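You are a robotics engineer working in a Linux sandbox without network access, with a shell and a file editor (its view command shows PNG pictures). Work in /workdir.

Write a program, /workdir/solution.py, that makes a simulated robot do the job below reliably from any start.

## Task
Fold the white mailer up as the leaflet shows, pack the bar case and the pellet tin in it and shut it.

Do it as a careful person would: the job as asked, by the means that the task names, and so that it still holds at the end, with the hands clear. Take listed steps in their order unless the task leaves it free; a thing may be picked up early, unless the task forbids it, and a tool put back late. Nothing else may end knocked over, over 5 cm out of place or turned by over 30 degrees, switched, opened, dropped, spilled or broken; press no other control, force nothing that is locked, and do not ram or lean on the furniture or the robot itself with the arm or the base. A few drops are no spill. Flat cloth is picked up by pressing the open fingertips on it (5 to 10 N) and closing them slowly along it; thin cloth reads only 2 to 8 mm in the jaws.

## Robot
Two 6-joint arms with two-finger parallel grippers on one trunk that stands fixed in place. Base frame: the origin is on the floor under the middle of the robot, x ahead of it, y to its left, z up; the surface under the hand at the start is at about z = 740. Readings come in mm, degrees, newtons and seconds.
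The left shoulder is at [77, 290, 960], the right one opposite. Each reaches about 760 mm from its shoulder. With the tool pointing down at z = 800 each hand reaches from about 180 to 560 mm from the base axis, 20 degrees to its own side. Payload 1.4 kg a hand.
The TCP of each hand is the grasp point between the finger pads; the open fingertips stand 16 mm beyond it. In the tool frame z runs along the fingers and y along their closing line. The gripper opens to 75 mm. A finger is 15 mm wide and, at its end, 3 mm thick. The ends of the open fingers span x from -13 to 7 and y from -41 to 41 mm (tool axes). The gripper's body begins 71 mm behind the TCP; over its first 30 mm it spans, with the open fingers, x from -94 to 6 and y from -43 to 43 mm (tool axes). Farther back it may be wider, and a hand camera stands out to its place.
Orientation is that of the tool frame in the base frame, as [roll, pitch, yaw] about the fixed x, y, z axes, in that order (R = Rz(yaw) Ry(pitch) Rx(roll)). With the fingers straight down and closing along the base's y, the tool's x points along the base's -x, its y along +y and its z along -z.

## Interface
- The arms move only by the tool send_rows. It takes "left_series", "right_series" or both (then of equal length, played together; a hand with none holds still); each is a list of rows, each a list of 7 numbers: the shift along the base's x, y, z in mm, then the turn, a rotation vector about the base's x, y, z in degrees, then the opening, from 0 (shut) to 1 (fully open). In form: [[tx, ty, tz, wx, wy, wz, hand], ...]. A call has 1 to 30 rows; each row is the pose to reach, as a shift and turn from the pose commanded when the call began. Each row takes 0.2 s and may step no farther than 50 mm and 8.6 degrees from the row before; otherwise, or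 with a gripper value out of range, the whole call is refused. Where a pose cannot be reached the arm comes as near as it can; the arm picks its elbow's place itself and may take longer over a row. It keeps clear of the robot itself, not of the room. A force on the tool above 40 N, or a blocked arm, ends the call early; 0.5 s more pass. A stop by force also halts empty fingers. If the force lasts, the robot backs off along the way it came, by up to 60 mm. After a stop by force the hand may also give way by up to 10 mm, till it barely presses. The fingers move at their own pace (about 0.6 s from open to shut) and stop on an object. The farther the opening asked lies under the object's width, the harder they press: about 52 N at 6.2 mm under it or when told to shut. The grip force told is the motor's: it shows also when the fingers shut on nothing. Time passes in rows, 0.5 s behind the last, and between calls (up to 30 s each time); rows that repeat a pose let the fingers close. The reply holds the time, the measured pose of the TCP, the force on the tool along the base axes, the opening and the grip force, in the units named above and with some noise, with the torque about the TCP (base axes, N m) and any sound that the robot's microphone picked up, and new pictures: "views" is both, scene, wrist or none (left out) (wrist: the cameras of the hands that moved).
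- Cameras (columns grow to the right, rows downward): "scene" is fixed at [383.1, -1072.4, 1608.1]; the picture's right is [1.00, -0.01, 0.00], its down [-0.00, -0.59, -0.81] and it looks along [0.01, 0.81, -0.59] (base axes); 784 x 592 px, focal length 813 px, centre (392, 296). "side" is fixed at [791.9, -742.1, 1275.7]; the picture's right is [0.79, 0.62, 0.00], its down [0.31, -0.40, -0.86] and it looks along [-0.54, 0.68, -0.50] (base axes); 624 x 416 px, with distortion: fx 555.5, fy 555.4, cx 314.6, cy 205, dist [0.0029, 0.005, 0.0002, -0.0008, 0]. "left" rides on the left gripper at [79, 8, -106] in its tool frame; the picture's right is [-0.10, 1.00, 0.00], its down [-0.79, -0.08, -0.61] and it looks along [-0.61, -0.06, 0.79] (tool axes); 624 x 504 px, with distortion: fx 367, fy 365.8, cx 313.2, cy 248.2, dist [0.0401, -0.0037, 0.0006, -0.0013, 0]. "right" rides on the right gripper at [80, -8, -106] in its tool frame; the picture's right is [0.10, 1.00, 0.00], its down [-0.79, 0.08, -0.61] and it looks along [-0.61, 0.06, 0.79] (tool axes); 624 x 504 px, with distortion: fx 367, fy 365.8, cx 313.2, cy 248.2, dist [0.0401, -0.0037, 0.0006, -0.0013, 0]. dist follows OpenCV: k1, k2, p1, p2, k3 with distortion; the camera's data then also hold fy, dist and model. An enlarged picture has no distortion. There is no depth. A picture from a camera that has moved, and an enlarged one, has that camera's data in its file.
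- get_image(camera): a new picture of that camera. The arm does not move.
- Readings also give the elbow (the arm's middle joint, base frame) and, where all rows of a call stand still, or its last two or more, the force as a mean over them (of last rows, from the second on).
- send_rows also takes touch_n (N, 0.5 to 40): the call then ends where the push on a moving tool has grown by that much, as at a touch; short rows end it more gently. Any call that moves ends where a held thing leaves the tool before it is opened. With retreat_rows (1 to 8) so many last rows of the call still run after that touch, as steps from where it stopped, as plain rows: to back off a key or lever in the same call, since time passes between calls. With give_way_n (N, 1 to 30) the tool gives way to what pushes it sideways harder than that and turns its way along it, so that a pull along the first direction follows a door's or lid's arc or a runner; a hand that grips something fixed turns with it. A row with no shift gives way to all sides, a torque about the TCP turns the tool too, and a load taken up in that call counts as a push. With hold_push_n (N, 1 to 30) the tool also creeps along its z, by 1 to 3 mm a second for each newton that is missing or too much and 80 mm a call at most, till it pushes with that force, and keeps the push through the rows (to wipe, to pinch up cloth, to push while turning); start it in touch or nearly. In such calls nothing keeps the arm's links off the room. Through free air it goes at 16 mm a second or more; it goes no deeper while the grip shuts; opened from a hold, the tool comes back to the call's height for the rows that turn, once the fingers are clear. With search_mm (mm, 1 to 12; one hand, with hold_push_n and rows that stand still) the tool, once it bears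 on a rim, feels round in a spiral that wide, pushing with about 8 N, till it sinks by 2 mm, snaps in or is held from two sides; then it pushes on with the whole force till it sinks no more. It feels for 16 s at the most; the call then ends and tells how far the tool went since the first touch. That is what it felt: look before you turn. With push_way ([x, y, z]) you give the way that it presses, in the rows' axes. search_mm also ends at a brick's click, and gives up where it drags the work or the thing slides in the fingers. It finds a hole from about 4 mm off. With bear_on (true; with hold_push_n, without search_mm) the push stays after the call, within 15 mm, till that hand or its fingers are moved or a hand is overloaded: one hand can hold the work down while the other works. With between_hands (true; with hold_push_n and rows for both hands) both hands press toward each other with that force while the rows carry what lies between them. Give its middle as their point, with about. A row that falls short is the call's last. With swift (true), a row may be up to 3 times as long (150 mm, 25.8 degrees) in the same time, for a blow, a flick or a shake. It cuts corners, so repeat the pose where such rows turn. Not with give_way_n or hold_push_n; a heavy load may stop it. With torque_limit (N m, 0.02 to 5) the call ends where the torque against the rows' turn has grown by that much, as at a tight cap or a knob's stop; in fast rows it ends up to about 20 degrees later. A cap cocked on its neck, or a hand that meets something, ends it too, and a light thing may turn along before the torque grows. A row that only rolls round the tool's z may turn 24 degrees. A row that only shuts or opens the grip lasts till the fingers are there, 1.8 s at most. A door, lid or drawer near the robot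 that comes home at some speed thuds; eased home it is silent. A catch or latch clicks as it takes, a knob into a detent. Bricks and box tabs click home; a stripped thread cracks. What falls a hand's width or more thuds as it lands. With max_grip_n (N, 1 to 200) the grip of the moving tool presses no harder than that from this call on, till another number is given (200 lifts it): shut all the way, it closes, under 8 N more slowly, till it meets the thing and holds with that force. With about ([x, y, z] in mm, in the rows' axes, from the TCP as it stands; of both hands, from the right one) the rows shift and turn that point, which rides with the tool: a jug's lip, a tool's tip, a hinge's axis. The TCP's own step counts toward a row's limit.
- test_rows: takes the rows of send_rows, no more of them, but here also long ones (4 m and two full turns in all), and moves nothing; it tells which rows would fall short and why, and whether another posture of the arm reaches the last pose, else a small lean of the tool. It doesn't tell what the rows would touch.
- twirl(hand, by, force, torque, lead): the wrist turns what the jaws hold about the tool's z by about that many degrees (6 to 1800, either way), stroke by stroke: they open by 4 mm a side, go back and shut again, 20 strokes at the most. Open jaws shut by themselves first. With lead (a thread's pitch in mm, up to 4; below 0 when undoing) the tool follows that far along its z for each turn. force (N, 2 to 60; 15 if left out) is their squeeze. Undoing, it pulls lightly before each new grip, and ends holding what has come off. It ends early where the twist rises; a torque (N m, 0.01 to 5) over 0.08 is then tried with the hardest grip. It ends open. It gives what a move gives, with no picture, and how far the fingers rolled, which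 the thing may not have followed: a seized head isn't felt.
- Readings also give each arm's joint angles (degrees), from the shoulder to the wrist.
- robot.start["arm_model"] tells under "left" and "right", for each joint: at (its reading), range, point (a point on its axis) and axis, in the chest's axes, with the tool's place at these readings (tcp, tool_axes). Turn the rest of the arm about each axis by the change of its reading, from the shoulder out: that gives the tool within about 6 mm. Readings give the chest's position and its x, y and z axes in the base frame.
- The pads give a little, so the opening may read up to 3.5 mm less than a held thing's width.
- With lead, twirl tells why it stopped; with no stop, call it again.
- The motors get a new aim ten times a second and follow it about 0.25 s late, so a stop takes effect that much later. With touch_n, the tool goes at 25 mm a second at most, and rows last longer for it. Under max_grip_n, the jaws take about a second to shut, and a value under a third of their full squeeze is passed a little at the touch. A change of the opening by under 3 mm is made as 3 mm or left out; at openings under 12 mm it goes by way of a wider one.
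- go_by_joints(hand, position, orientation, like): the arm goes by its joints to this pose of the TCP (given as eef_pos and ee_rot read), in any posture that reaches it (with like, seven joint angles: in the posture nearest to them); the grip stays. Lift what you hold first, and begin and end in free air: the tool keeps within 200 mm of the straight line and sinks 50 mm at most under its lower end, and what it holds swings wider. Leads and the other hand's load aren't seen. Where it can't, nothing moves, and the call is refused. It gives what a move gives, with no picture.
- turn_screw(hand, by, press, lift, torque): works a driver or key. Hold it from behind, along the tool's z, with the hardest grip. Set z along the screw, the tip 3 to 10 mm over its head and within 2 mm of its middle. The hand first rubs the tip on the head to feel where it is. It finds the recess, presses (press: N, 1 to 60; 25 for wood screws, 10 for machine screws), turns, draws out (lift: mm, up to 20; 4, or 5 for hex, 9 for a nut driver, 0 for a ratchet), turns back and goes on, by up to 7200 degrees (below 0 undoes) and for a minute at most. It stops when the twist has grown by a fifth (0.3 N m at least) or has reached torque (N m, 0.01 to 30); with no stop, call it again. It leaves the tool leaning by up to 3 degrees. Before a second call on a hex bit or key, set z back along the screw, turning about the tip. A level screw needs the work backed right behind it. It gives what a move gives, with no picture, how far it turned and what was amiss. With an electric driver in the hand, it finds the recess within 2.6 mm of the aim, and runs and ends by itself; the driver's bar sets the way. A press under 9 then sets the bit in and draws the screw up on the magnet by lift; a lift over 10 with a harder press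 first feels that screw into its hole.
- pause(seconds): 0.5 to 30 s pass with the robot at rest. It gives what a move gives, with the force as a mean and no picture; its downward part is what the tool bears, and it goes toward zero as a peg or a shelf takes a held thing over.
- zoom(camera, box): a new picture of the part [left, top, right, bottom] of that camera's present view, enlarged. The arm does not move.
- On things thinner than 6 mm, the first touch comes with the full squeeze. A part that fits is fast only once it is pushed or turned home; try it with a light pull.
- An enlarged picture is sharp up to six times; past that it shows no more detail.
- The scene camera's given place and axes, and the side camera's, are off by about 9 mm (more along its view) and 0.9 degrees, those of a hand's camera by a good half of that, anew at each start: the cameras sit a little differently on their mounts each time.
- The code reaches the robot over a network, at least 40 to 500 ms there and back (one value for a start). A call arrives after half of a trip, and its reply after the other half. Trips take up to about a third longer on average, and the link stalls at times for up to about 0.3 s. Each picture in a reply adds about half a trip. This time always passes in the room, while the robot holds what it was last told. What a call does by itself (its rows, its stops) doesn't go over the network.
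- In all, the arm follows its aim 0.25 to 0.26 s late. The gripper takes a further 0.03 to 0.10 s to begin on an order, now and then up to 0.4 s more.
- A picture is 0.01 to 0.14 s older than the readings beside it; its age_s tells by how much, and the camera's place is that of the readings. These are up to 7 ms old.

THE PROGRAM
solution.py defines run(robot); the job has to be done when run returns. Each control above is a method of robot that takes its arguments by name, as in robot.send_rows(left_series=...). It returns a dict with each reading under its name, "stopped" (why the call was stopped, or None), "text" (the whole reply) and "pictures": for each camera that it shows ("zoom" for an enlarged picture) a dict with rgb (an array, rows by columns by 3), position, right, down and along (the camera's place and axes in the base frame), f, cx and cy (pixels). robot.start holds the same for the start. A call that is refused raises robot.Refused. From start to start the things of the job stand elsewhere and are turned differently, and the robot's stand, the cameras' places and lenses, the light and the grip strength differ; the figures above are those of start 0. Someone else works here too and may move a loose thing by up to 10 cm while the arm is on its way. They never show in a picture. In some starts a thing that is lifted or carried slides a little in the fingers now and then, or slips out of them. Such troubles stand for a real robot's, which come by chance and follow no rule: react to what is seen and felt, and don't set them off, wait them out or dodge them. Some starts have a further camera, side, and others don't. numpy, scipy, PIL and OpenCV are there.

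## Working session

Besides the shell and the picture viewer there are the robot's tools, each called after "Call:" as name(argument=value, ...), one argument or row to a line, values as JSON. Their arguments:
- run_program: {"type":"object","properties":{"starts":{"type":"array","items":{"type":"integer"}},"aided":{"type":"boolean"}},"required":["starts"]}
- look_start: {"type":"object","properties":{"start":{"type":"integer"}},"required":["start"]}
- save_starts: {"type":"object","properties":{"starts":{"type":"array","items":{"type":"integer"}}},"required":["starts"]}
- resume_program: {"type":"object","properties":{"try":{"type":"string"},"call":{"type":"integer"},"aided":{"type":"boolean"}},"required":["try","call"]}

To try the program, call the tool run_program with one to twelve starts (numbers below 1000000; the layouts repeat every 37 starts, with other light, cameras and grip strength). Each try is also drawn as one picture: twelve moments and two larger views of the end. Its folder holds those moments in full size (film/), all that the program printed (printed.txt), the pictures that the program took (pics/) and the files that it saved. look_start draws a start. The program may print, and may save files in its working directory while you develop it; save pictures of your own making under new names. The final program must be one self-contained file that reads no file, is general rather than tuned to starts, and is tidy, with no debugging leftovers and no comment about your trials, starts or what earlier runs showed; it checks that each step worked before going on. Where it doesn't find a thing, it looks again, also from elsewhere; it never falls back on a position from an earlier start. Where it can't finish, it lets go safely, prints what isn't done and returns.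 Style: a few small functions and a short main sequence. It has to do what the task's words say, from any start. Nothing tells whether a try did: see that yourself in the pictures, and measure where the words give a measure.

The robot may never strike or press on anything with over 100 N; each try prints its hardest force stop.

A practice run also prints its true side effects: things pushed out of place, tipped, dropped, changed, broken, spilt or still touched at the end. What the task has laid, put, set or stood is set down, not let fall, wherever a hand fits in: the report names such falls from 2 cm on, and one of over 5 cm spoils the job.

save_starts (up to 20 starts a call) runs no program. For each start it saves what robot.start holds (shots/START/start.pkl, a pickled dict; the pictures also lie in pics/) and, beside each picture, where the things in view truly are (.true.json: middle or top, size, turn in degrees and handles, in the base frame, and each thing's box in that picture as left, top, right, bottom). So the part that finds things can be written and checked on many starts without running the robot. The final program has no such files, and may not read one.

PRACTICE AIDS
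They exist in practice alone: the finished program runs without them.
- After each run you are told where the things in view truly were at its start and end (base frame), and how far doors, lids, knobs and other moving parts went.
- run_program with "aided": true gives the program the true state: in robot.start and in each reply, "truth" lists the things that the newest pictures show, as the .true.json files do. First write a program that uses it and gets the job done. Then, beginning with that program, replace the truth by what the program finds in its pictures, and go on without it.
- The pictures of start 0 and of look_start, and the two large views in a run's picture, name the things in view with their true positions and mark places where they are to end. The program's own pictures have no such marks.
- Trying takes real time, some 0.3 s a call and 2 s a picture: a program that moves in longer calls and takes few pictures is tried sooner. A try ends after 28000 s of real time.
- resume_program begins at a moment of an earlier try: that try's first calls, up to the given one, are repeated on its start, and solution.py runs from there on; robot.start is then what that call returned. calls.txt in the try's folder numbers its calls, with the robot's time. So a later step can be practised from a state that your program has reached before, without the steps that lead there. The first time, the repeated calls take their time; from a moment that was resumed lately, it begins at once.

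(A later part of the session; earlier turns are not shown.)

Call:
run_program(
  starts=[22,42,33,2,17,36,12,6,7,25],
  aided=true,
)

```text
start 22: the program ran to its end; ended at 674 s after 279 calls; force stops 1, the hardest at 40 N; side effects: none; picture: runs/034_start22/film.png
truly, at the start (base frame, mm): white mailer middle [350.0, -121.0, 741.0], turned -62.0 degrees; bar case middle [424.0, 221.0, 748.0], turned 146.0 degrees; white mailer inside top [354.0, -119.0, 743.0], turned -62.0 degrees; pellet tin middle [214.0, -352.0, 748.0], turned -1.0 degrees; white mailer right front ear middle [334.0, -265.0, 741.0], turned to -0.0 degrees (shut 90.0, open 0.0); white mailer right outer wall middle [412.0, -234.0, 741.0], turned to -0.0 degrees (shut 90.0, open 0.0); white mailer right wall top middle [428.0, -264.0, 741.0], turned to 0.0 degrees (shut 90.0, open 0.0); white mailer right inner wall middle [444.0, -293.0, 741.0], turned to 0.0 degrees (shut 90.0, open 0.0); white mailer front wall middle [276.0, -161.0, 741.0], turned to 0.0 degrees (shut 90.0, open 0.0); white mailer right back ear middle [480.0, -186.0, 741.0], turned to 0.0 degrees (shut 90.0, open 0.0); white mailer back wall middle [425.0, -80.0, 741.0], turned to -0.0 degrees (shut 90.0, open 0.0); white mailer left front ear middle [221.0, -56.0, 741.0], turned to -0.0 degrees (shut 90.0, open 0.0); white mailer left outer wall middle [289.0, -7.0, 741.0], turned to -0.0 degrees (shut 90.0, open 0.0); white mailer right lid wing middle [550.0, -137.0, 741.0], turned to 0.0 degrees (shut 90.0, open 0.0); white mailer left inner wall middle [257.0, 52.0, 741.0], turned to 0.0 degrees (shut 90.0, open 0.0); white mailer lid middle [498.0, -41.0, 741.0], turned to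 -0.0 degrees (shut 90.0, open 0.0)
truly, at the end (base frame, mm): white mailer middle [333.0, 13.0, 741.0], turned -84.0 degrees; bar case middle [362.0, 23.0, 751.0], turned 95.0 degrees; white mailer inside top [337.0, 13.0, 743.0], turned -84.0 degrees; pellet tin middle [316.0, 7.0, 751.0], turned 23.0 degrees; white mailer right wall top middle [343.0, -82.0, 803.0], turned to 81.5 degrees (shut 90.0, open 0.0); white mailer left wall top middle [324.0, 108.0, 803.0], turned to 80.4 degrees (shut 90.0, open 0.0); white mailer right lid wing middle [342.0, -69.0, 778.0], turned to 101.5 degrees (shut 90.0, open 0.0); white mailer right outer wall middle [343.0, -85.0, 772.0], turned to 89.6 degrees (shut 90.0, open 0.0); white mailer right inner wall middle [342.0, -78.0, 774.0], turned to 97.7 degrees (shut 90.0, open 0.0); white mailer left lid wing middle [326.0, 95.0, 778.0], turned to 101.5 degrees (shut 90.0, open 0.0); white mailer right front ear middle [312.0, -85.0, 771.0], turned to 89.5 degrees (shut 90.0, open 0.0); white mailer left outer wall middle [323.0, 111.0, 772.0], turned to 89.6 degrees (shut 90.0, open 0.0); white mailer left inner wall middle [324.0, 104.0, 774.0], turned to 98.9 degrees (shut 90.0, open 0.0); white mailer right back ear middle [372.0, -79.0, 770.0], turned to 89.5 degrees (shut 90.0, open 0.0); white mailer left back ear middle [353.0, 111.0, 770.0], turned to 89.5 degrees (shut 90.0, open 0.0); white mailer left front ear middle [293.0, 105.0, 771.0], turned to 89.5 degrees (shut 90.0, open 0.0)
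truly, parts that move: white mailer right front ear turns from 90 (shut) to 0 (open) degrees: -0 at the start, -27.9 to 170.4 on the way, 89.5 at the end; white mailer right outer wall turns from 90 (shut) to 0 (open) degrees: -0 at the start, -0.1 to 90.4 on the way, 89.6 at the end; white mailer right wall top turns from 90 (shut) to 0 (open) degrees: 0 at the start, 0 to 97.4 on the way, 81.5 at the end; white mailer right inner wall turns from 90 (shut) to 0 (open) degrees: 0 at the start, 0 to 111.6 on the way, 97.7 at the end; white mailer front wall turns from 90 (shut) to 0 (open) degrees: 0 at the start, 0 to 147 on the way, 89.3 at the end; white mailer right back ear turns from 90 (shut) to 0 (open) degrees: 0 at the start, -27.9 to 168.2 on the way, 89.5 at the end; white mailer back wall turns from 90 (shut) to 0 (open) degrees: -0 at the start, -0.1 to 147 on the way, 91 at the end; white mailer left front ear turns from 90 (shut) to 0 (open) degrees: -0 at the start, -27.9 to 172 on the way, 89.5 at the end
Trying to fold the left side wall, a move was stopped in row 1 (right hand): the force on the tool passed its limit at 40 N (the readings are from after the stop).

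start 42: the program ran to its end; ended at 761 s after 312 calls; force stops 1, the hardest at 40 N; side effects: none; picture: runs/034_start42/film.png
truly, at the start (base frame, mm): white mailer middle [391.0, -150.0, 741.0], turned -172.0 degrees; bar case middle [364.0, 141.0, 748.0], turned -75.0 degrees; white mailer inside top [392.0, -154.0, 743.0], turned -172.0 degrees; pellet tin middle [284.0, -482.0, 748.0], turned -37.0 degrees; white mailer right front ear middle [262.0, -84.0, 741.0], turned to -0.0 degrees (shut 90.0, open 0.0); white mailer front wall middle [379.0, -67.0, 741.0], turned to 0.0 degrees (shut 90.0, open 0.0); white mailer right outer wall middle [264.0, -168.0, 741.0], turned to -0.0 degrees (shut 90.0, open 0.0); white mailer right wall top middle [230.0, -173.0, 741.0], turned to 0.0 degrees (shut 90.0, open 0.0); white mailer right inner wall middle [197.0, -178.0, 741.0], turned to 0.0 degrees (shut 90.0, open 0.0); white mailer left front ear middle [497.0, -51.0, 741.0], turned to -0.0 degrees (shut 90.0, open 0.0); white mailer right back ear middle [286.0, -249.0, 741.0], turned to 0.0 degrees (shut 90.0, open 0.0); white mailer back wall middle [403.0, -234.0, 741.0], turned to -0.0 degrees (shut 90.0, open 0.0); white mailer left outer wall middle [519.0, -132.0, 741.0], turned to -0.0 degrees (shut 90.0, open 0.0); white mailer right lid wing middle [307.0, -331.0, 741.0], turned to 0.0 degrees (shut 90.0, open 0.0); white mailer tuck flap middle [426.0, -394.0, 741.0], turned to -0.0 degrees (shut 90.0, open 0.0); white mailer left wall top middle [553.0, -127.0, 741.0], turned to 0.0 degrees (shut 90.0, open 0.0)
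truly, at the end (base frame, mm): white mailer middle [341.0, 5.0, 741.0], turned -89.0 degrees; bar case middle [372.0, 12.0, 751.0], turned -89.0 degrees; pellet tin middle [324.0, 4.0, 751.0], turned 6.0 degrees; white mailer right wall top middle [344.0, -91.0, 803.0], turned to 80.8 degrees (shut 90.0, open 0.0); white mailer left wall top middle [339.0, 100.0, 803.0], turned to 81.6 degrees (shut 90.0, open 0.0); white mailer right lid wing middle [344.0, -78.0, 778.0], turned to 102.0 degrees (shut 90.0, open 0.0); white mailer right outer wall middle [344.0, -94.0, 772.0], turned to 89.6 degrees (shut 90.0, open 0.0); white mailer right inner wall middle [344.0, -87.0, 774.0], turned to 98.4 degrees (shut 90.0, open 0.0); white mailer left lid wing middle [340.0, 87.0, 778.0], turned to 101.7 degrees (shut 90.0, open 0.0); white mailer left outer wall middle [339.0, 103.0, 772.0], turned to 89.6 degrees (shut 90.0, open 0.0); white mailer left inner wall middle [339.0, 96.0, 774.0], turned to 97.6 degrees (shut 90.0, open 0.0); white mailer left back ear middle [369.0, 100.0, 770.0], turned to 89.5 degrees (shut 90.0, open 0.0); white mailer left front ear middle [308.0, 99.0, 771.0], turned to 89.5 degrees (shut 90.0, open 0.0); white mailer lid middle [342.0, 5.0, 800.0], turned to 91.5 degrees (shut 90.0, open 0.0); white mailer back wall middle [395.0, 6.0, 772.0], turned to 91.0 degrees (shut 90.0, open 0.0); white mailer front wall middle [287.0, 3.0, 772.0], turned to 89.3 degrees (shut 90.0, open 0.0)
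truly, parts that move: white mailer right front ear turns from 90 (shut) to 0 (open) degrees: -0 at the start, -29.5 to 172 on the way, 89.5 at the end; white mailer front wall turns from 90 (shut) to 0 (open) degrees: 0 at the start, 0 to 147.4 on the way, 89.3 at the end; white mailer right outer wall turns from 90 (shut) to 0 (open) degrees: -0 at the start, -0.1 to 90.4 on the way, 89.6 at the end; white mailer right wall top turns from 90 (shut) to 0 (open) degrees: 0 at the start, -0.1 to 98.8 on the way, 80.8 at the end; white mailer right inner wall turns from 90 (shut) to 0 (open) degrees: 0 at the start, 0 to 104.7 on the way, 98.4 at the end; white mailer left front ear turns from 90 (shut) to 0 (open) degrees: -0 at the start, -29.5 to 172 on the way, 89.5 at the end; white mailer right back ear turns from 90 (shut) to 0 (open) degrees: 0 at the start, -32.6 to 170.9 on the way, 89.5 at the end; white mailer back wall turns from 90 (shut) to 0 (open) degrees: -0 at the start, -0.2 to 148 on the way, 91 at the end
Trying to fold the right side wall, a move was stopped in row 1 (left hand): the force on the tool passed its limit at 40 N (the readings are from after the stop).
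Trying to fold the right lid wing, the right hand cannot reach [375. -57. 861.].

start 33: the program ran to its end; ended at 808 s after 303 calls; force stops 0; side effects: none; picture: runs/034_start33/film.png
truly, at the start (base frame, mm): white mailer middle [386.0, 22.0, 741.0], turned 144.0 degrees; bar case middle [343.0, 277.0, 748.0], turned 143.0 degrees; white mailer inside top [384.0, 18.0, 743.0], turned 144.0 degrees; pellet tin middle [352.0, -340.0, 748.0], turned -40.0 degrees; white mailer right outer wall middle [282.0, 98.0, 741.0], turned to -0.0 degrees (shut 90.0, open 0.0); white mailer right front ear middle [339.0, 159.0, 741.0], turned to -0.0 degrees (shut 90.0, open 0.0); white mailer right wall top middle [255.0, 118.0, 741.0], turned to 0.0 degrees (shut 90.0, open 0.0); white mailer right inner wall middle [228.0, 138.0, 741.0], turned to 0.0 degrees (shut 90.0, open 0.0); white mailer right back ear middle [241.0, 25.0, 741.0], turned to 0.0 degrees (shut 90.0, open 0.0); white mailer front wall middle [436.0, 89.0, 741.0], turned to 0.0 degrees (shut 90.0, open 0.0); white mailer back wall middle [336.0, -47.0, 741.0], turned to -0.0 degrees (shut 90.0, open 0.0); white mailer lid middle [287.0, -113.0, 741.0], turned to -0.0 degrees (shut 90.0, open 0.0); white mailer tuck flap middle [240.0, -177.0, 741.0], turned to -0.0 degrees (shut 90.0, open 0.0); white mailer right lid wing middle [198.0, -49.0, 741.0], turned to 0.0 degrees (shut 90.0, open 0.0); white mailer left lid wing middle [375.0, -178.0, 741.0], turned to 0.0 degrees (shut 90.0, open 0.0); white mailer left front ear middle [531.0, 18.0, 741.0], turned to -0.0 degrees (shut 90.0, open 0.0)
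truly, at the end (base frame, mm): white mailer middle [372.0, 9.0, 741.0], turned -80.0 degrees; bar case middle [401.0, 19.0, 751.0], turned 100.0 degrees; white mailer inside top [376.0, 10.0, 743.0], turned -80.0 degrees; pellet tin middle [356.0, 2.0, 751.0], turned -34.0 degrees; white mailer right wall top middle [388.0, -84.0, 803.0], turned to 80.3 degrees (shut 90.0, open 0.0); white mailer left wall top middle [356.0, 103.0, 803.0], turned to 82.2 degrees (shut 90.0, open 0.0); white mailer right lid wing middle [387.0, -72.0, 778.0], turned to 101.8 degrees (shut 90.0, open 0.0); white mailer right outer wall middle [388.0, -88.0, 772.0], turned to 89.6 degrees (shut 90.0, open 0.0); white mailer right inner wall middle [387.0, -81.0, 774.0], turned to 99.0 degrees (shut 90.0, open 0.0); white mailer left lid wing middle [359.0, 91.0, 778.0], turned to 102.0 degrees (shut 90.0, open 0.0); white mailer left outer wall middle [356.0, 107.0, 772.0], turned to 89.6 degrees (shut 90.0, open 0.0); white mailer left back ear middle [385.0, 108.0, 770.0], turned to 89.5 degrees (shut 90.0, open 0.0); white mailer left inner wall middle [357.0, 100.0, 773.0], turned to 97.1 degrees (shut 90.0, open 0.0); white mailer right front ear middle [358.0, -89.0, 771.0], turned to 89.5 degrees (shut 90.0, open 0.0); white mailer right back ear middle [417.0, -79.0, 770.0], turned to 89.5 degrees (shut 90.0, open 0.0); white mailer left front ear middle [326.0, 98.0, 771.0], turned to 89.5 degrees (shut 90.0, open 0.0)
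truly, parts that move: white mailer right outer wall turns from 90 (shut) to 0 (open) degrees: -0 at the start, -0.1 to 90.4 on the way, 89.6 at the end; white mailer right front ear turns from 90 (shut) to 0 (open) degrees: -0 at the start, -29.3 to 171.6 on the way, 89.5 at the end; white mailer right wall top turns from 90 (shut) to 0 (open) degrees: 0 at the start, 0 to 95 on the way, 80.3 at the end; white mailer right inner wall turns from 90 (shut) to 0 (open) degrees: 0 at the start, 0 to 109.6 on the way, 99 at the end; white mailer right back ear turns from 90 (shut) to 0 (open) degrees: 0 at the start, -22.5 to 167.6 on the way, 89.5 at the end; white mailer front wall turns from 90 (shut) to 0 (open) degrees: 0 at the start, 0 to 147.3 on the way, 89.3 at the end; white mailer back wall turns from 90 (shut) to 0 (open) degrees: -0 at the start, -0.2 to 144.4 on the way, 91 at the end; white mailer lid turns from 90 (shut) to 0 (open) degrees: -0 at the start, -46.7 to 91.5 on the way, 91.5 at the end
Trying to pack the pellet tin, a move was stopped in row 4 (right hand): the held thing left the tool.

start 2: the program ran to its end; ended at 689 s after 279 calls; force stops 0; side effects: none; picture: runs/034_start2/film.png
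truly, at the start (base frame, mm): white mailer middle [392.0, -37.0, 741.0], turned -101.0 degrees; bar case middle [518.0, 257.0, 748.0], turned -82.0 degrees; white mailer inside top [396.0, -38.0, 743.0], turned -101.0 degrees; pellet tin middle [383.0, -373.0, 748.0], turned 151.0 degrees; white mailer right wall top middle [362.0, -197.0, 741.0], turned to 0.0 degrees (shut 90.0, open 0.0); white mailer right outer wall middle [368.0, -164.0, 741.0], turned to -0.0 degrees (shut 90.0, open 0.0); white mailer right inner wall middle [356.0, -230.0, 741.0], turned to 0.0 degrees (shut 90.0, open 0.0); white mailer right front ear middle [288.0, -139.0, 741.0], turned to -0.0 degrees (shut 90.0, open 0.0); white mailer left front ear middle [333.0, 95.0, 741.0], turned to -0.0 degrees (shut 90.0, open 0.0); white mailer right back ear middle [452.0, -169.0, 741.0], turned to 0.0 degrees (shut 90.0, open 0.0); white mailer left outer wall middle [416.0, 89.0, 741.0], turned to -0.0 degrees (shut 90.0, open 0.0); white mailer left wall top middle [422.0, 123.0, 741.0], turned to 0.0 degrees (shut 90.0, open 0.0); white mailer front wall middle [309.0, -22.0, 741.0], turned to 0.0 degrees (shut 90.0, open 0.0); white mailer left inner wall middle [429.0, 155.0, 741.0], turned to 0.0 degrees (shut 90.0, open 0.0); white mailer back wall middle [475.0, -53.0, 741.0], turned to -0.0 degrees (shut 90.0, open 0.0); white mailer right lid wing middle [537.0, -176.0, 741.0], turned to 0.0 degrees (shut 90.0, open 0.0)
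truly, at the end (base frame, mm): white mailer middle [340.0, 8.0, 741.0], turned -83.0 degrees; bar case middle [370.0, 13.0, 751.0], turned -83.0 degrees; white mailer inside top [344.0, 9.0, 743.0], turned -83.0 degrees; pellet tin middle [323.0, 5.0, 751.0], turned 174.0 degrees; white mailer left wall top middle [327.0, 103.0, 803.0], turned to 82.3 degrees (shut 90.0, open 0.0); white mailer right wall top middle [352.0, -86.0, 803.0], turned to 81.7 degrees (shut 90.0, open 0.0); white mailer left lid wing middle [330.0, 90.0, 778.0], turned to 101.8 degrees (shut 90.0, open 0.0); white mailer right lid wing middle [351.0, -74.0, 778.0], turned to 101.4 degrees (shut 90.0, open 0.0); white mailer left outer wall middle [327.0, 106.0, 772.0], turned to 89.6 degrees (shut 90.0, open 0.0); white mailer left inner wall middle [328.0, 99.0, 773.0], turned to 97.0 degrees (shut 90.0, open 0.0); white mailer left back ear middle [357.0, 106.0, 770.0], turned to 89.5 degrees (shut 90.0, open 0.0); white mailer right outer wall middle [352.0, -89.0, 772.0], turned to 89.6 degrees (shut 90.0, open 0.0); white mailer right inner wall middle [351.0, -82.0, 774.0], turned to 97.5 degrees (shut 90.0, open 0.0); white mailer right front ear middle [321.0, -90.0, 771.0], turned to 89.5 degrees (shut 90.0, open 0.0); white mailer right back ear middle [381.0, -82.0, 770.0], turned to 89.5 degrees (shut 90.0, open 0.0); white mailer left front ear middle [297.0, 99.0, 771.0], turned to 89.5 degrees (shut 90.0, open 0.0)
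truly, parts that move: white mailer right wall top turns from 90 (shut) to 0 (open) degrees: 0 at the start, -0.1 to 98.6 on the way, 81.7 at the end; white mailer right outer wall turns from 90 (shut) to 0 (open) degrees: -0 at the start, -0.3 to 90.4 on the way, 89.6 at the end; white mailer right inner wall turns from 90 (shut) to 0 (open) degrees: 0 at the start, 0 to 107.6 on the way, 97.5 at the end; white mailer right front ear turns from 90 (shut) to 0 (open) degrees: -0 at the start, -29.2 to 172 on the way, 89.5 at the end; white mailer left front ear turns from 90 (shut) to 0 (open) degrees: -0 at the start, -29.2 to 172 on the way, 89.5 at the end; white mailer right back ear turns from 90 (shut) to 0 (open) degrees: 0 at the start, -30.8 to 169.1 on the way, 89.5 at the end; white mailer left outer wall turns from 90 (shut) to 0 (open) degrees: -0 at the start, -0.1 to 90.4 on the way, 89.6 at the end; white mailer left wall top turns from 90 (shut) to 0 (open) degrees: 0 at the start, 0 to 99.1 on the way, 82.3 at the end

start 17: the program ran to its end; ended at 685 s after 278 calls; force stops 0; side effects: none; picture: runs/034_start17/film.png
truly, at the start (base frame, mm): white mailer middle [378.0, 28.0, 741.0], turned -102.0 degrees; bar case middle [416.0, 371.0, 748.0], turned -145.0 degrees; white mailer inside top [381.0, 27.0, 743.0], turned -102.0 degrees; pellet tin middle [482.0, -300.0, 748.0], turned 41.0 degrees; white mailer right outer wall middle [351.0, -98.0, 741.0], turned to -0.0 degrees (shut 90.0, open 0.0); white mailer right wall top middle [344.0, -131.0, 741.0], turned to 0.0 degrees (shut 90.0, open 0.0); white mailer right inner wall middle [338.0, -164.0, 741.0], turned to 0.0 degrees (shut 90.0, open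 0.0); white mailer right front ear middle [272.0, -71.0, 741.0], turned to -0.0 degrees (shut 90.0, open 0.0); white mailer right back ear middle [435.0, -105.0, 741.0], turned to 0.0 degrees (shut 90.0, open 0.0); white mailer front wall middle [295.0, 45.0, 741.0], turned to 0.0 degrees (shut 90.0, open 0.0); white mailer back wall middle [460.0, 11.0, 741.0], turned to -0.0 degrees (shut 90.0, open 0.0); white mailer right lid wing middle [520.0, -113.0, 741.0], turned to 0.0 degrees (shut 90.0, open 0.0); white mailer lid middle [542.0, -6.0, 741.0], turned to -0.0 degrees (shut 90.0, open 0.0); white mailer left front ear middle [320.0, 161.0, 741.0], turned to -0.0 degrees (shut 90.0, open 0.0); white mailer left outer wall middle [404.0, 154.0, 741.0], turned to -0.0 degrees (shut 90.0, open 0.0); white mailer left back ear middle [483.0, 127.0, 741.0], turned to 0.0 degrees (shut 90.0, open 0.0)
truly, at the end (base frame, mm): white mailer middle [359.0, 5.0, 741.0], turned -84.0 degrees; bar case middle [388.0, 15.0, 751.0], turned 96.0 degrees; white mailer inside top [363.0, 5.0, 743.0], turned -84.0 degrees; pellet tin middle [342.0, -1.0, 751.0], turned 49.0 degrees; white mailer left wall top middle [348.0, 99.0, 803.0], turned to 81.4 degrees (shut 90.0, open 0.0); white mailer right wall top middle [370.0, -90.0, 803.0], turned to 82.0 degrees (shut 90.0, open 0.0); white mailer left lid wing middle [351.0, 87.0, 778.0], turned to 101.7 degrees (shut 90.0, open 0.0); white mailer right lid wing middle [369.0, -77.0, 778.0], turned to 101.7 degrees (shut 90.0, open 0.0); white mailer left outer wall middle [348.0, 102.0, 772.0], turned to 89.6 degrees (shut 90.0, open 0.0); white mailer left inner wall middle [349.0, 95.0, 774.0], turned to 97.9 degrees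 (shut 90.0, open 0.0); white mailer right outer wall middle [370.0, -93.0, 772.0], turned to 89.6 degrees (shut 90.0, open 0.0); white mailer right inner wall middle [369.0, -86.0, 773.0], turned to 97.3 degrees (shut 90.0, open 0.0); white mailer left back ear middle [378.0, 102.0, 770.0], turned to 89.5 degrees (shut 90.0, open 0.0); white mailer right front ear middle [339.0, -93.0, 771.0], turned to 89.5 degrees (shut 90.0, open 0.0); white mailer right back ear middle [399.0, -87.0, 770.0], turned to 89.5 degrees (shut 90.0, open 0.0); white mailer left front ear middle [318.0, 96.0, 771.0], turned to 89.5 degrees (shut 90.0, open 0.0)
truly, parts that move: white mailer right outer wall turns from 90 (shut) to 0 (open) degrees: -0 at the start, -0.6 to 90.4 on the way, 89.6 at the end; white mailer right wall top turns from 90 (shut) to 0 (open) degrees: 0 at the start, 0 to 97.9 on the way, 82 at the end; white mailer right inner wall turns from 90 (shut) to 0 (open) degrees: 0 at the start, 0 to 111.3 on the way, 97.3 at the end; white mailer right front ear turns from 90 (shut) to 0 (open) degrees: -0 at the start, -28.1 to 172 on the way, 89.5 at the end; white mailer right back ear turns from 90 (shut) to 0 (open) degrees: 0 at the start, -29 to 171.9 on the way, 89.5 at the end; white mailer front wall turns from 90 (shut) to 0 (open) degrees: 0 at the start, 0 to 147.1 on the way, 89.2 at the end; white mailer back wall turns from 90 (shut) to 0 (open) degrees: -0 at the start, -0.2 to 147.3 on the way, 91.2 at the end; white mailer right lid wing turns from 90 (shut) to 0 (open) degrees: 0 at the start, 0 to 172 on the way, 101.7 at the end

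start 36: the program ran to its end; ended at 121 s after 76 calls; force stops 0; side effects: none; picture: runs/034_start36/film.png
truly, at the start (base frame, mm): white mailer middle [343.0, -28.0, 741.0], turned 25.0 degrees; bar case middle [480.0, 289.0, 748.0], turned -110.0 degrees; white mailer inside top [341.0, -25.0, 743.0], turned 25.0 degrees; pellet tin middle [451.0, -184.0, 748.0], turned 86.0 degrees; white mailer front wall middle [379.0, -104.0, 741.0], turned to 0.0 degrees (shut 90.0, open 0.0); white mailer left front ear middle [271.0, -154.0, 741.0], turned to -0.0 degrees (shut 90.0, open 0.0); white mailer left outer wall middle [226.0, -83.0, 741.0], turned to -0.0 degrees (shut 90.0, open 0.0); white mailer right front ear middle [486.0, -52.0, 741.0], turned to -0.0 degrees (shut 90.0, open 0.0); white mailer left wall top middle [196.0, -98.0, 741.0], turned to -0.0 degrees (shut 90.0, open 0.0); white mailer left inner wall middle [166.0, -112.0, 741.0], turned to -0.0 degrees (shut 90.0, open 0.0); white mailer right outer wall middle [460.0, 27.0, 741.0], turned to -0.0 degrees (shut 90.0, open 0.0); white mailer back wall middle [307.0, 48.0, 741.0], turned to -0.0 degrees (shut 90.0, open 0.0); white mailer left back ear middle [200.0, -4.0, 741.0], turned to 0.0 degrees (shut 90.0, open 0.0); white mailer right wall top middle [490.0, 42.0, 741.0], turned to 0.0 degrees (shut 90.0, open 0.0); white mailer right back ear middle [415.0, 98.0, 741.0], turned to 0.0 degrees (shut 90.0, open 0.0); white mailer right inner wall middle [520.0, 56.0, 741.0], turned to 0.0 degrees (shut 90.0, open 0.0)
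truly, at the end (base frame, mm): white mailer middle [334.0, -31.0, 742.0], turned 10.0 degrees; bar case middle [365.0, 486.0, 748.0], turned -78.0 degrees; white mailer inside top [333.0, -28.0, 743.0], turned 10.0 degrees; pellet tin middle [393.0, -460.0, 748.0], turned 41.0 degrees; white mailer front wall middle [349.0, -114.0, 742.0], turned to -0.0 degrees (shut 90.0, open 0.0); white mailer lid middle [304.0, 133.0, 742.0], turned to 0.0 degrees (shut 90.0, open 0.0); white mailer tuck flap middle [289.0, 211.0, 742.0], turned to 0.0 degrees (shut 90.0, open 0.0); white mailer right lid wing middle [411.0, 153.0, 742.0], turned to 0.1 degrees (shut 90.0, open 0.0); white mailer back wall middle [319.0, 52.0, 742.0], turned to 0.0 degrees (shut 90.0, open 0.0); white mailer left front ear middle [232.0, -135.0, 742.0], turned to 0.0 degrees (shut 90.0, open 0.0); white mailer right front ear middle [466.0, -92.0, 742.0], turned to 0.0 degrees (shut 90.0, open 0.0); white mailer right back ear middle [436.0, 72.0, 742.0], turned to 0.0 degrees (shut 90.0, open 0.0); white mailer left lid wing middle [196.0, 114.0, 742.0], turned to 0.0 degrees (shut 90.0, open 0.0); white mailer left outer wall middle [207.0, -55.0, 742.0], turned to 0.0 degrees (shut 90.0, open 0.0); white mailer right outer wall middle [461.0, -8.0, 742.0], turned to -0.0 degrees (shut 90.0, open 0.0); white mailer left back ear middle [202.0, 29.0, 742.0], turned to 0.0 degrees (shut 90.0, open 0.0)
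truly, parts that move: white mailer front wall turns from 90 (shut) to 0 (open) degrees: 0 at the start, 0 to 0 on the way, -0 at the end; white mailer left front ear turns from 90 (shut) to 0 (open) degrees: -0 at the start, -0 to -0 on the way, 0 at the end; white mailer left outer wall turns from 90 (shut) to 0 (open) degrees: -0 at the start, -0 to -0 on the way, 0 at the end; white mailer right front ear turns from 90 (shut) to 0 (open) degrees: -0 at the start, -0 to -0 on the way, 0 at the end; white mailer left wall top turns from 90 (shut) to 0 (open) degrees: -0 at the start, -0 to -0 on the way, -0 at the end; white mailer left inner wall turns from 90 (shut) to 0 (open) degrees: -0 at the start, -0 to -0 on the way, -0 at the end; white mailer right outer wall turns from 90 (shut) to 0 (open) degrees: -0 at the start, -0 to -0 on the way, -0 at the end; white mailer back wall turns from 90 (shut) to 0 (open) degrees: -0 at the start, -0 to -0 on the way, 0 at the end
FAILED do(rig,3) it was not possible to line the blank up

start 12: the program ran to its end; ended at 671 s after 278 calls; force stops 0; side effects: none; picture: runs/034_start12/film.png
truly, at the start (base frame, mm): white mailer middle [402.0, -111.0, 741.0], turned -140.0 degrees; bar case middle [490.0, 208.0, 748.0], turned 85.0 degrees; white mailer inside top [405.0, -114.0, 743.0], turned -140.0 degrees; pellet tin middle [456.0, -500.0, 748.0], turned 46.0 degrees; white mailer front wall middle [348.0, -47.0, 741.0], turned to 0.0 degrees (shut 90.0, open 0.0); white mailer right wall top middle [277.0, -215.0, 741.0], turned to 0.0 degrees (shut 90.0, open 0.0); white mailer right outer wall middle [303.0, -194.0, 741.0], turned to -0.0 degrees (shut 90.0, open 0.0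); white mailer right back ear middle [364.0, -251.0, 741.0], turned to 0.0 degrees (shut 90.0, open 0.0); white mailer right inner wall middle [251.0, -237.0, 741.0], turned to 0.0 degrees (shut 90.0, open 0.0); white mailer left front ear middle [440.0, 29.0, 741.0], turned to -0.0 degrees (shut 90.0, open 0.0); white mailer right front ear middle [258.0, -123.0, 741.0], turned to -0.0 degrees (shut 90.0, open 0.0); white mailer right lid wing middle [425.0, -310.0, 741.0], turned to 0.0 degrees (shut 90.0, open 0.0); white mailer back wall middle [456.0, -176.0, 741.0], turned to -0.0 degrees (shut 90.0, open 0.0); white mailer lid middle [509.0, -240.0, 741.0], turned to -0.0 degrees (shut 90.0, open 0.0); white mailer left outer wall middle [501.0, -29.0, 741.0], turned to -0.0 degrees (shut 90.0, open 0.0); white mailer left wall top middle [527.0, -7.0, 741.0], turned to 0.0 degrees (shut 90.0, open 0.0)
truly, at the end (base frame, mm): white mailer middle [367.0, 28.0, 741.0], turned -84.0 degrees; bar case middle [397.0, 33.0, 751.0], turned 96.0 degrees; white mailer inside top [371.0, 29.0, 743.0], turned -84.0 degrees; pellet tin middle [350.0, 24.0, 751.0], turned 82.0 degrees; white mailer right wall top middle [377.0, -66.0, 803.0], turned to 80.7 degrees (shut 90.0, open 0.0); white mailer left wall top middle [356.0, 123.0, 803.0], turned to 81.0 degrees (shut 90.0, open 0.0); white mailer right lid wing middle [377.0, -53.0, 778.0], turned to 101.7 degrees (shut 90.0, open 0.0); white mailer right outer wall middle [377.0, -69.0, 772.0], turned to 89.6 degrees (shut 90.0, open 0.0); white mailer right inner wall middle [377.0, -62.0, 774.0], turned to 98.5 degrees (shut 90.0, open 0.0); white mailer left lid wing middle [359.0, 111.0, 778.0], turned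 to 101.6 degrees (shut 90.0, open 0.0); white mailer right front ear middle [347.0, -69.0, 771.0], turned to 89.5 degrees (shut 90.0, open 0.0); white mailer right back ear middle [407.0, -63.0, 770.0], turned to 89.5 degrees (shut 90.0, open 0.0); white mailer left outer wall middle [356.0, 126.0, 772.0], turned to 89.6 degrees (shut 90.0, open 0.0); white mailer left back ear middle [386.0, 126.0, 770.0], turned to 89.5 degrees (shut 90.0, open 0.0); white mailer left inner wall middle [357.0, 119.0, 774.0], turned to 98.2 degrees (shut 90.0, open 0.0); white mailer lid middle [367.0, 28.0, 800.0], turned to 91.5 degrees (shut 90.0, open 0.0)
truly, parts that move: white mailer front wall turns from 90 (shut) to 0 (open) degrees: 0 at the start, 0 to 147 on the way, 89.3 at the end; white mailer right wall top turns from 90 (shut) to 0 (open) degrees: 0 at the start, -0.1 to 96.7 on the way, 80.7 at the end; white mailer right outer wall turns from 90 (shut) to 0 (open) degrees: -0 at the start, -0.1 to 90.4 on the way, 89.6 at the end; white mailer right back ear turns from 90 (shut) to 0 (open) degrees: 0 at the start, -27.9 to 170 on the way, 89.5 at the end; white mailer right inner wall turns from 90 (shut) to 0 (open) degrees: 0 at the start, 0 to 110.6 on the way, 98.5 at the end; white mailer left front ear turns from 90 (shut) to 0 (open) degrees: -0 at the start, -27.9 to 171.9 on the way, 89.5 at the end; white mailer right front ear turns from 90 (shut) to 0 (open) degrees: -0 at the start, -27.9 to 172 on the way, 89.5 at the end; white mailer right lid wing turns from 90 (shut) to 0 (open) degrees: 0 at the start, -0.5 to 172 on the way, 101.7 at the end

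start 6: the program ran to its end; ended at 135 s after 77 calls; force stops 0; side effects: none; picture: runs/034_start6/film.png
truly, at the start (base frame, mm): white mailer middle [381.0, -90.0, 741.0], turned -152.0 degrees; bar case middle [241.0, 170.0, 748.0], turned 152.0 degrees; white mailer inside top [383.0, -93.0, 743.0], turned -152.0 degrees; pellet tin middle [352.0, -415.0, 748.0], turned 158.0 degrees; white mailer right lid wing middle [364.0, -289.0, 741.0], turned to 0.0 degrees (shut 90.0, open 0.0); white mailer right back ear middle [316.0, -219.0, 741.0], turned to 0.0 degrees (shut 90.0, open 0.0); white mailer front wall middle [342.0, -15.0, 741.0], turned to 0.0 degrees (shut 90.0, open 0.0); white mailer right front ear middle [237.0, -72.0, 741.0], turned to -0.0 degrees (shut 90.0, open 0.0); white mailer right wall top middle [238.0, -166.0, 741.0], turned to 0.0 degrees (shut 90.0, open 0.0); white mailer right outer wall middle [267.0, -150.0, 741.0], turned to -0.0 degrees (shut 90.0, open 0.0); white mailer right inner wall middle [208.0, -182.0, 741.0], turned to 0.0 degrees (shut 90.0, open 0.0); white mailer lid middle [460.0, -237.0, 741.0], turned to -0.0 degrees (shut 90.0, open 0.0); white mailer back wall middle [421.0, -164.0, 741.0], turned to -0.0 degrees (shut 90.0, open 0.0); white mailer left front ear middle [447.0, 40.0, 741.0], turned to -0.0 degrees (shut 90.0, open 0.0); white mailer tuck flap middle [497.0, -307.0, 741.0], turned to -0.0 degrees (shut 90.0, open 0.0); white mailer left outer wall middle [495.0, -29.0, 741.0], turned to -0.0 degrees (shut 90.0, open 0.0)
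truly, at the end (base frame, mm): white mailer middle [381.0, -90.0, 742.0], turned -152.0 degrees; bar case middle [361.0, 499.0, 748.0], turned -142.0 degrees; white mailer inside top [383.0, -93.0, 743.0], turned -152.0 degrees; pellet tin middle [406.0, -458.0, 748.0], turned 156.0 degrees; white mailer right lid wing middle [364.0, -289.0, 742.0], turned to -0.0 degrees (shut 90.0, open 0.0); white mailer left front ear middle [447.0, 40.0, 742.0], turned to 0.0 degrees (shut 90.0, open 0.0); white mailer lid middle [460.0, -237.0, 742.0], turned to 0.0 degrees (shut 90.0, open 0.0); white mailer front wall middle [342.0, -15.0, 742.0], turned to -0.0 degrees (shut 90.0, open 0.0); white mailer tuck flap middle [497.0, -307.0, 741.0], turned to 0.0 degrees (shut 90.0, open 0.0); white mailer right back ear middle [316.0, -219.0, 742.0], turned to -0.0 degrees (shut 90.0, open 0.0); white mailer back wall middle [421.0, -164.0, 742.0], turned to 0.0 degrees (shut 90.0, open 0.0); white mailer left outer wall middle [495.0, -29.0, 742.0], turned to -0.0 degrees (shut 90.0, open 0.0); white mailer left wall top middle [525.0, -13.0, 742.0], turned to -0.0 degrees (shut 90.0, open 0.0); white mailer left inner wall middle [554.0, 3.0, 742.0], turned to -0.0 degrees (shut 90.0, open 0.0); white mailer left lid wing middle [557.0, -186.0, 742.0], turned to 0.0 degrees (shut 90.0, open 0.0); white mailer right front ear middle [237.0, -72.0, 742.0], turned to 0.0 degrees (shut 90.0, open 0.0)
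truly, parts that move: white mailer right lid wing turns from 90 (shut) to 0 (open) degrees: 0 at the start, 0 to 0 on the way, -0 at the end; white mailer right back ear turns from 90 (shut) to 0 (open) degrees: 0 at the start, 0 to 0 on the way, -0 at the end; white mailer front wall turns from 90 (shut) to 0 (open) degrees: 0 at the start, 0 to 0 on the way, -0 at the end; white mailer right front ear turns from 90 (shut) to 0 (open) degrees: -0 at the start, -0 to -0 on the way, 0 at the end; white mailer right wall top turns from 90 (shut) to 0 (open) degrees: 0 at the start, 0 to 0 on the way, -0 at the end; white mailer right outer wall turns from 90 (shut) to 0 (open) degrees: -0 at the start, -0 to -0 on the way, -0 at the end; white mailer right inner wall turns from 90 (shut) to 0 (open) degrees: 0 at the start, 0 to 0 on the way, 0 at the end; white mailer lid turns from 90 (shut) to 0 (open) degrees: -0 at the start, -0 to -0 on the way, 0 at the end
Trying to line the blank up, the right hand cannot reach [ 558. -279.  790.].
Trying to line the blank up, the right hand cannot reach [ 559. -280.  790.].
Trying to line the blank up, the right hand cannot reach [ 560. -281.  790.].
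Trying to line the blank up, the right hand cannot reach [ 559. -281.  790.].
FAILED do(rig,3) it was not possible to line the blank up

start 7: the program ran to its end; ended at 715 s after 289 calls; force stops 0; side effects: none; picture: runs/034_start7/film.png
truly, at the start (base frame, mm): white mailer middle [409.0, 101.0, 741.0], turned -136.0 degrees; bar case middle [244.0, 333.0, 748.0], turned -136.0 degrees; white mailer inside top [412.0, 98.0, 743.0], turned -136.0 degrees; pellet tin middle [288.0, -140.0, 748.0], turned 99.0 degrees; white mailer right inner wall middle [268.0, -35.0, 741.0], turned to 0.0 degrees (shut 90.0, open 0.0); white mailer right wall top middle [292.0, -12.0, 741.0], turned to 0.0 degrees (shut 90.0, open 0.0); white mailer right outer wall middle [316.0, 11.0, 741.0], turned to -0.0 degrees (shut 90.0, open 0.0); white mailer right back ear middle [381.0, -41.0, 741.0], turned to 0.0 degrees (shut 90.0, open 0.0); white mailer right front ear middle [266.0, 78.0, 741.0], turned to -0.0 degrees (shut 90.0, open 0.0); white mailer front wall middle [350.0, 162.0, 741.0], turned to 0.0 degrees (shut 90.0, open 0.0); white mailer left front ear middle [436.0, 243.0, 741.0], turned to -0.0 degrees (shut 90.0, open 0.0); white mailer right lid wing middle [447.0, -96.0, 741.0], turned to 0.0 degrees (shut 90.0, open 0.0); white mailer back wall middle [468.0, 40.0, 741.0], turned to -0.0 degrees (shut 90.0, open 0.0); white mailer left outer wall middle [502.0, 191.0, 741.0], turned to -0.0 degrees (shut 90.0, open 0.0); white mailer left wall top middle [526.0, 214.0, 741.0], turned to 0.0 degrees (shut 90.0, open 0.0); white mailer lid middle [525.0, -19.0, 741.0], turned to -0.0 degrees (shut 90.0, open 0.0)
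truly, at the end (base frame, mm): white mailer middle [360.0, 1.0, 741.0], turned -84.0 degrees; white mailer inside top [364.0, 1.0, 743.0], turned -84.0 degrees; pellet tin middle [343.0, -6.0, 751.0], turned 69.0 degrees; white mailer right wall top middle [370.0, -94.0, 803.0], turned to 80.6 degrees (shut 90.0, open 0.0); white mailer left wall top middle [350.0, 96.0, 803.0], turned to 80.9 degrees (shut 90.0, open 0.0); white mailer right lid wing middle [369.0, -81.0, 778.0], turned to 101.6 degrees (shut 90.0, open 0.0); white mailer right outer wall middle [370.0, -97.0, 772.0], turned to 89.6 degrees (shut 90.0, open 0.0); white mailer right inner wall middle [369.0, -90.0, 774.0], turned to 98.6 degrees (shut 90.0, open 0.0); white mailer left lid wing middle [352.0, 83.0, 778.0], turned to 101.7 degrees (shut 90.0, open 0.0); white mailer left outer wall middle [349.0, 99.0, 772.0], turned to 89.6 degrees (shut 90.0, open 0.0); white mailer left inner wall middle [350.0, 92.0, 774.0], turned to 98.3 degrees (shut 90.0, open 0.0); white mailer left back ear middle [379.0, 99.0, 770.0], turned to 89.5 degrees (shut 90.0, open 0.0); white mailer right back ear middle [399.0, -91.0, 770.0], turned to 89.5 degrees (shut 90.0, open 0.0); white mailer left front ear middle [319.0, 92.0, 771.0], turned to 89.5 degrees (shut 90.0, open 0.0); white mailer lid middle [360.0, 1.0, 800.0], turned to 91.5 degrees (shut 90.0, open 0.0); white mailer back wall middle [413.0, 6.0, 772.0], turned to 91.0 degrees (shut 90.0, open 0.0)
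truly, parts that move: white mailer right inner wall turns from 90 (shut) to 0 (open) degrees: 0 at the start, 0 to 108.7 on the way, 98.6 at the end; white mailer right wall top turns from 90 (shut) to 0 (open) degrees: 0 at the start, 0 to 94.3 on the way, 80.6 at the end; white mailer right outer wall turns from 90 (shut) to 0 (open) degrees: -0 at the start, -0.2 to 90.4 on the way, 89.6 at the end; white mailer right back ear turns from 90 (shut) to 0 (open) degrees: 0 at the start, -26.2 to 165.9 on the way, 89.5 at the end; white mailer right front ear turns from 90 (shut) to 0 (open) degrees: -0 at the start, -27.9 to 169.9 on the way, 89.5 at the end; white mailer front wall turns from 90 (shut) to 0 (open) degrees: 0 at the start, 0 to 146.8 on the way, 89.3 at the end; white mailer left front ear turns from 90 (shut) to 0 (open) degrees: -0 at the start, -27.9 to 171.9 on the way, 89.5 at the end; white mailer right lid wing turns from 90 (shut) to 0 (open) degrees: 0 at the start, -0.6 to 172 on the way, 101.6 at the end

start 25: the program ran to its end; ended at 748 s after 288 calls; force stops 0; side effects: none; picture: runs/034_start25/film.png
truly, at the start (base frame, mm): white mailer middle [407.0, -8.0, 741.0], turned -83.0 degrees; bar case middle [676.0, 225.0, 748.0], turned 100.0 degrees; white mailer inside top [411.0, -7.0, 743.0], turned -83.0 degrees; pellet tin middle [322.0, -237.0, 748.0], turned -14.0 degrees; white mailer right front ear middle [339.0, -135.0, 741.0], turned to -0.0 degrees (shut 90.0, open 0.0); white mailer front wall middle [324.0, -18.0, 741.0], turned to 0.0 degrees (shut 90.0, open 0.0); white mailer right outer wall middle [423.0, -136.0, 741.0], turned to -0.0 degrees (shut 90.0, open 0.0); white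 mailer right wall top middle [427.0, -169.0, 741.0], turned to 0.0 degrees (shut 90.0, open 0.0); white mailer right inner wall middle [431.0, -202.0, 741.0], turned to 0.0 degrees (shut 90.0, open 0.0); white mailer right back ear middle [504.0, -116.0, 741.0], turned to 0.0 degrees (shut 90.0, open 0.0); white mailer back wall middle [492.0, 2.0, 741.0], turned to -0.0 degrees (shut 90.0, open 0.0); white mailer left front ear middle [311.0, 100.0, 741.0], turned to -0.0 degrees (shut 90.0, open 0.0); white mailer left outer wall middle [392.0, 120.0, 741.0], turned to -0.0 degrees (shut 90.0, open 0.0); white mailer right lid wing middle [587.0, -96.0, 741.0], turned to 0.0 degrees (shut 90.0, open 0.0); white mailer left wall top middle [388.0, 154.0, 741.0], turned to 0.0 degrees (shut 90.0, open 0.0); white mailer left back ear middle [476.0, 120.0, 741.0], turned to 0.0 degrees (shut 90.0, open 0.0)
truly, at the end (base frame, mm): white mailer middle [353.0, 6.0, 741.0], turned -85.0 degrees; bar case middle [384.0, 8.0, 751.0], turned 95.0 degrees; white mailer inside top [357.0, 6.0, 743.0], turned -85.0 degrees; pellet tin middle [337.0, 1.0, 751.0], turned -23.0 degrees; white mailer left wall top middle [345.0, 101.0, 803.0], turned to 81.5 degrees (shut 90.0, open 0.0); white mailer right wall top middle [361.0, -89.0, 803.0], turned to 80.6 degrees (shut 90.0, open 0.0); white mailer left lid wing middle [347.0, 88.0, 778.0], turned to 101.8 degrees (shut 90.0, open 0.0); white mailer right lid wing middle [361.0, -76.0, 778.0], turned to 101.7 degrees (shut 90.0, open 0.0); white mailer left outer wall middle [345.0, 104.0, 772.0], turned to 89.6 degrees (shut 90.0, open 0.0); white mailer left inner wall middle [346.0, 97.0, 774.0], turned to 97.7 degrees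 (shut 90.0, open 0.0); white mailer left back ear middle [375.0, 103.0, 770.0], turned to 89.5 degrees (shut 90.0, open 0.0); white mailer right outer wall middle [362.0, -92.0, 772.0], turned to 89.6 degrees (shut 90.0, open 0.0); white mailer right inner wall middle [361.0, -85.0, 774.0], turned to 98.6 degrees (shut 90.0, open 0.0); white mailer right front ear middle [331.0, -91.0, 771.0], turned to 89.5 degrees (shut 90.0, open 0.0); white mailer right back ear middle [391.0, -86.0, 770.0], turned to 89.5 degrees (shut 90.0, open 0.0); white mailer left front ear middle [315.0, 98.0, 771.0], turned to 89.5 degrees (shut 90.0, open 0.0)
truly, parts that move: white mailer right front ear turns from 90 (shut) to 0 (open) degrees: -0 at the start, -34 to 171 on the way, 89.5 at the end; white mailer front wall turns from 90 (shut) to 0 (open) degrees: 0 at the start, 0 to 148.3 on the way, 89.3 at the end; white mailer right outer wall turns from 90 (shut) to 0 (open) degrees: -0 at the start, -0.1 to 90.4 on the way, 89.6 at the end; white mailer right wall top turns from 90 (shut) to 0 (open) degrees: 0 at the start, 0 to 98.2 on the way, 80.6 at the end; white mailer right inner wall turns from 90 (shut) to 0 (open) degrees: 0 at the start, 0 to 111.7 on the way, 98.6 at the end; white mailer right back ear turns from 90 (shut) to 0 (open) degrees: 0 at the start, -30.9 to 172 on the way, 89.5 at the end; white mailer back wall turns from 90 (shut) to 0 (open) degrees: -0 at the start, -0.2 to 147.6 on the way, 91.1 at the end; white mailer left front ear turns from 90 (shut) to 0 (open) degrees: -0 at the start, -34 to 172 on the way, 89.5 at the end
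```

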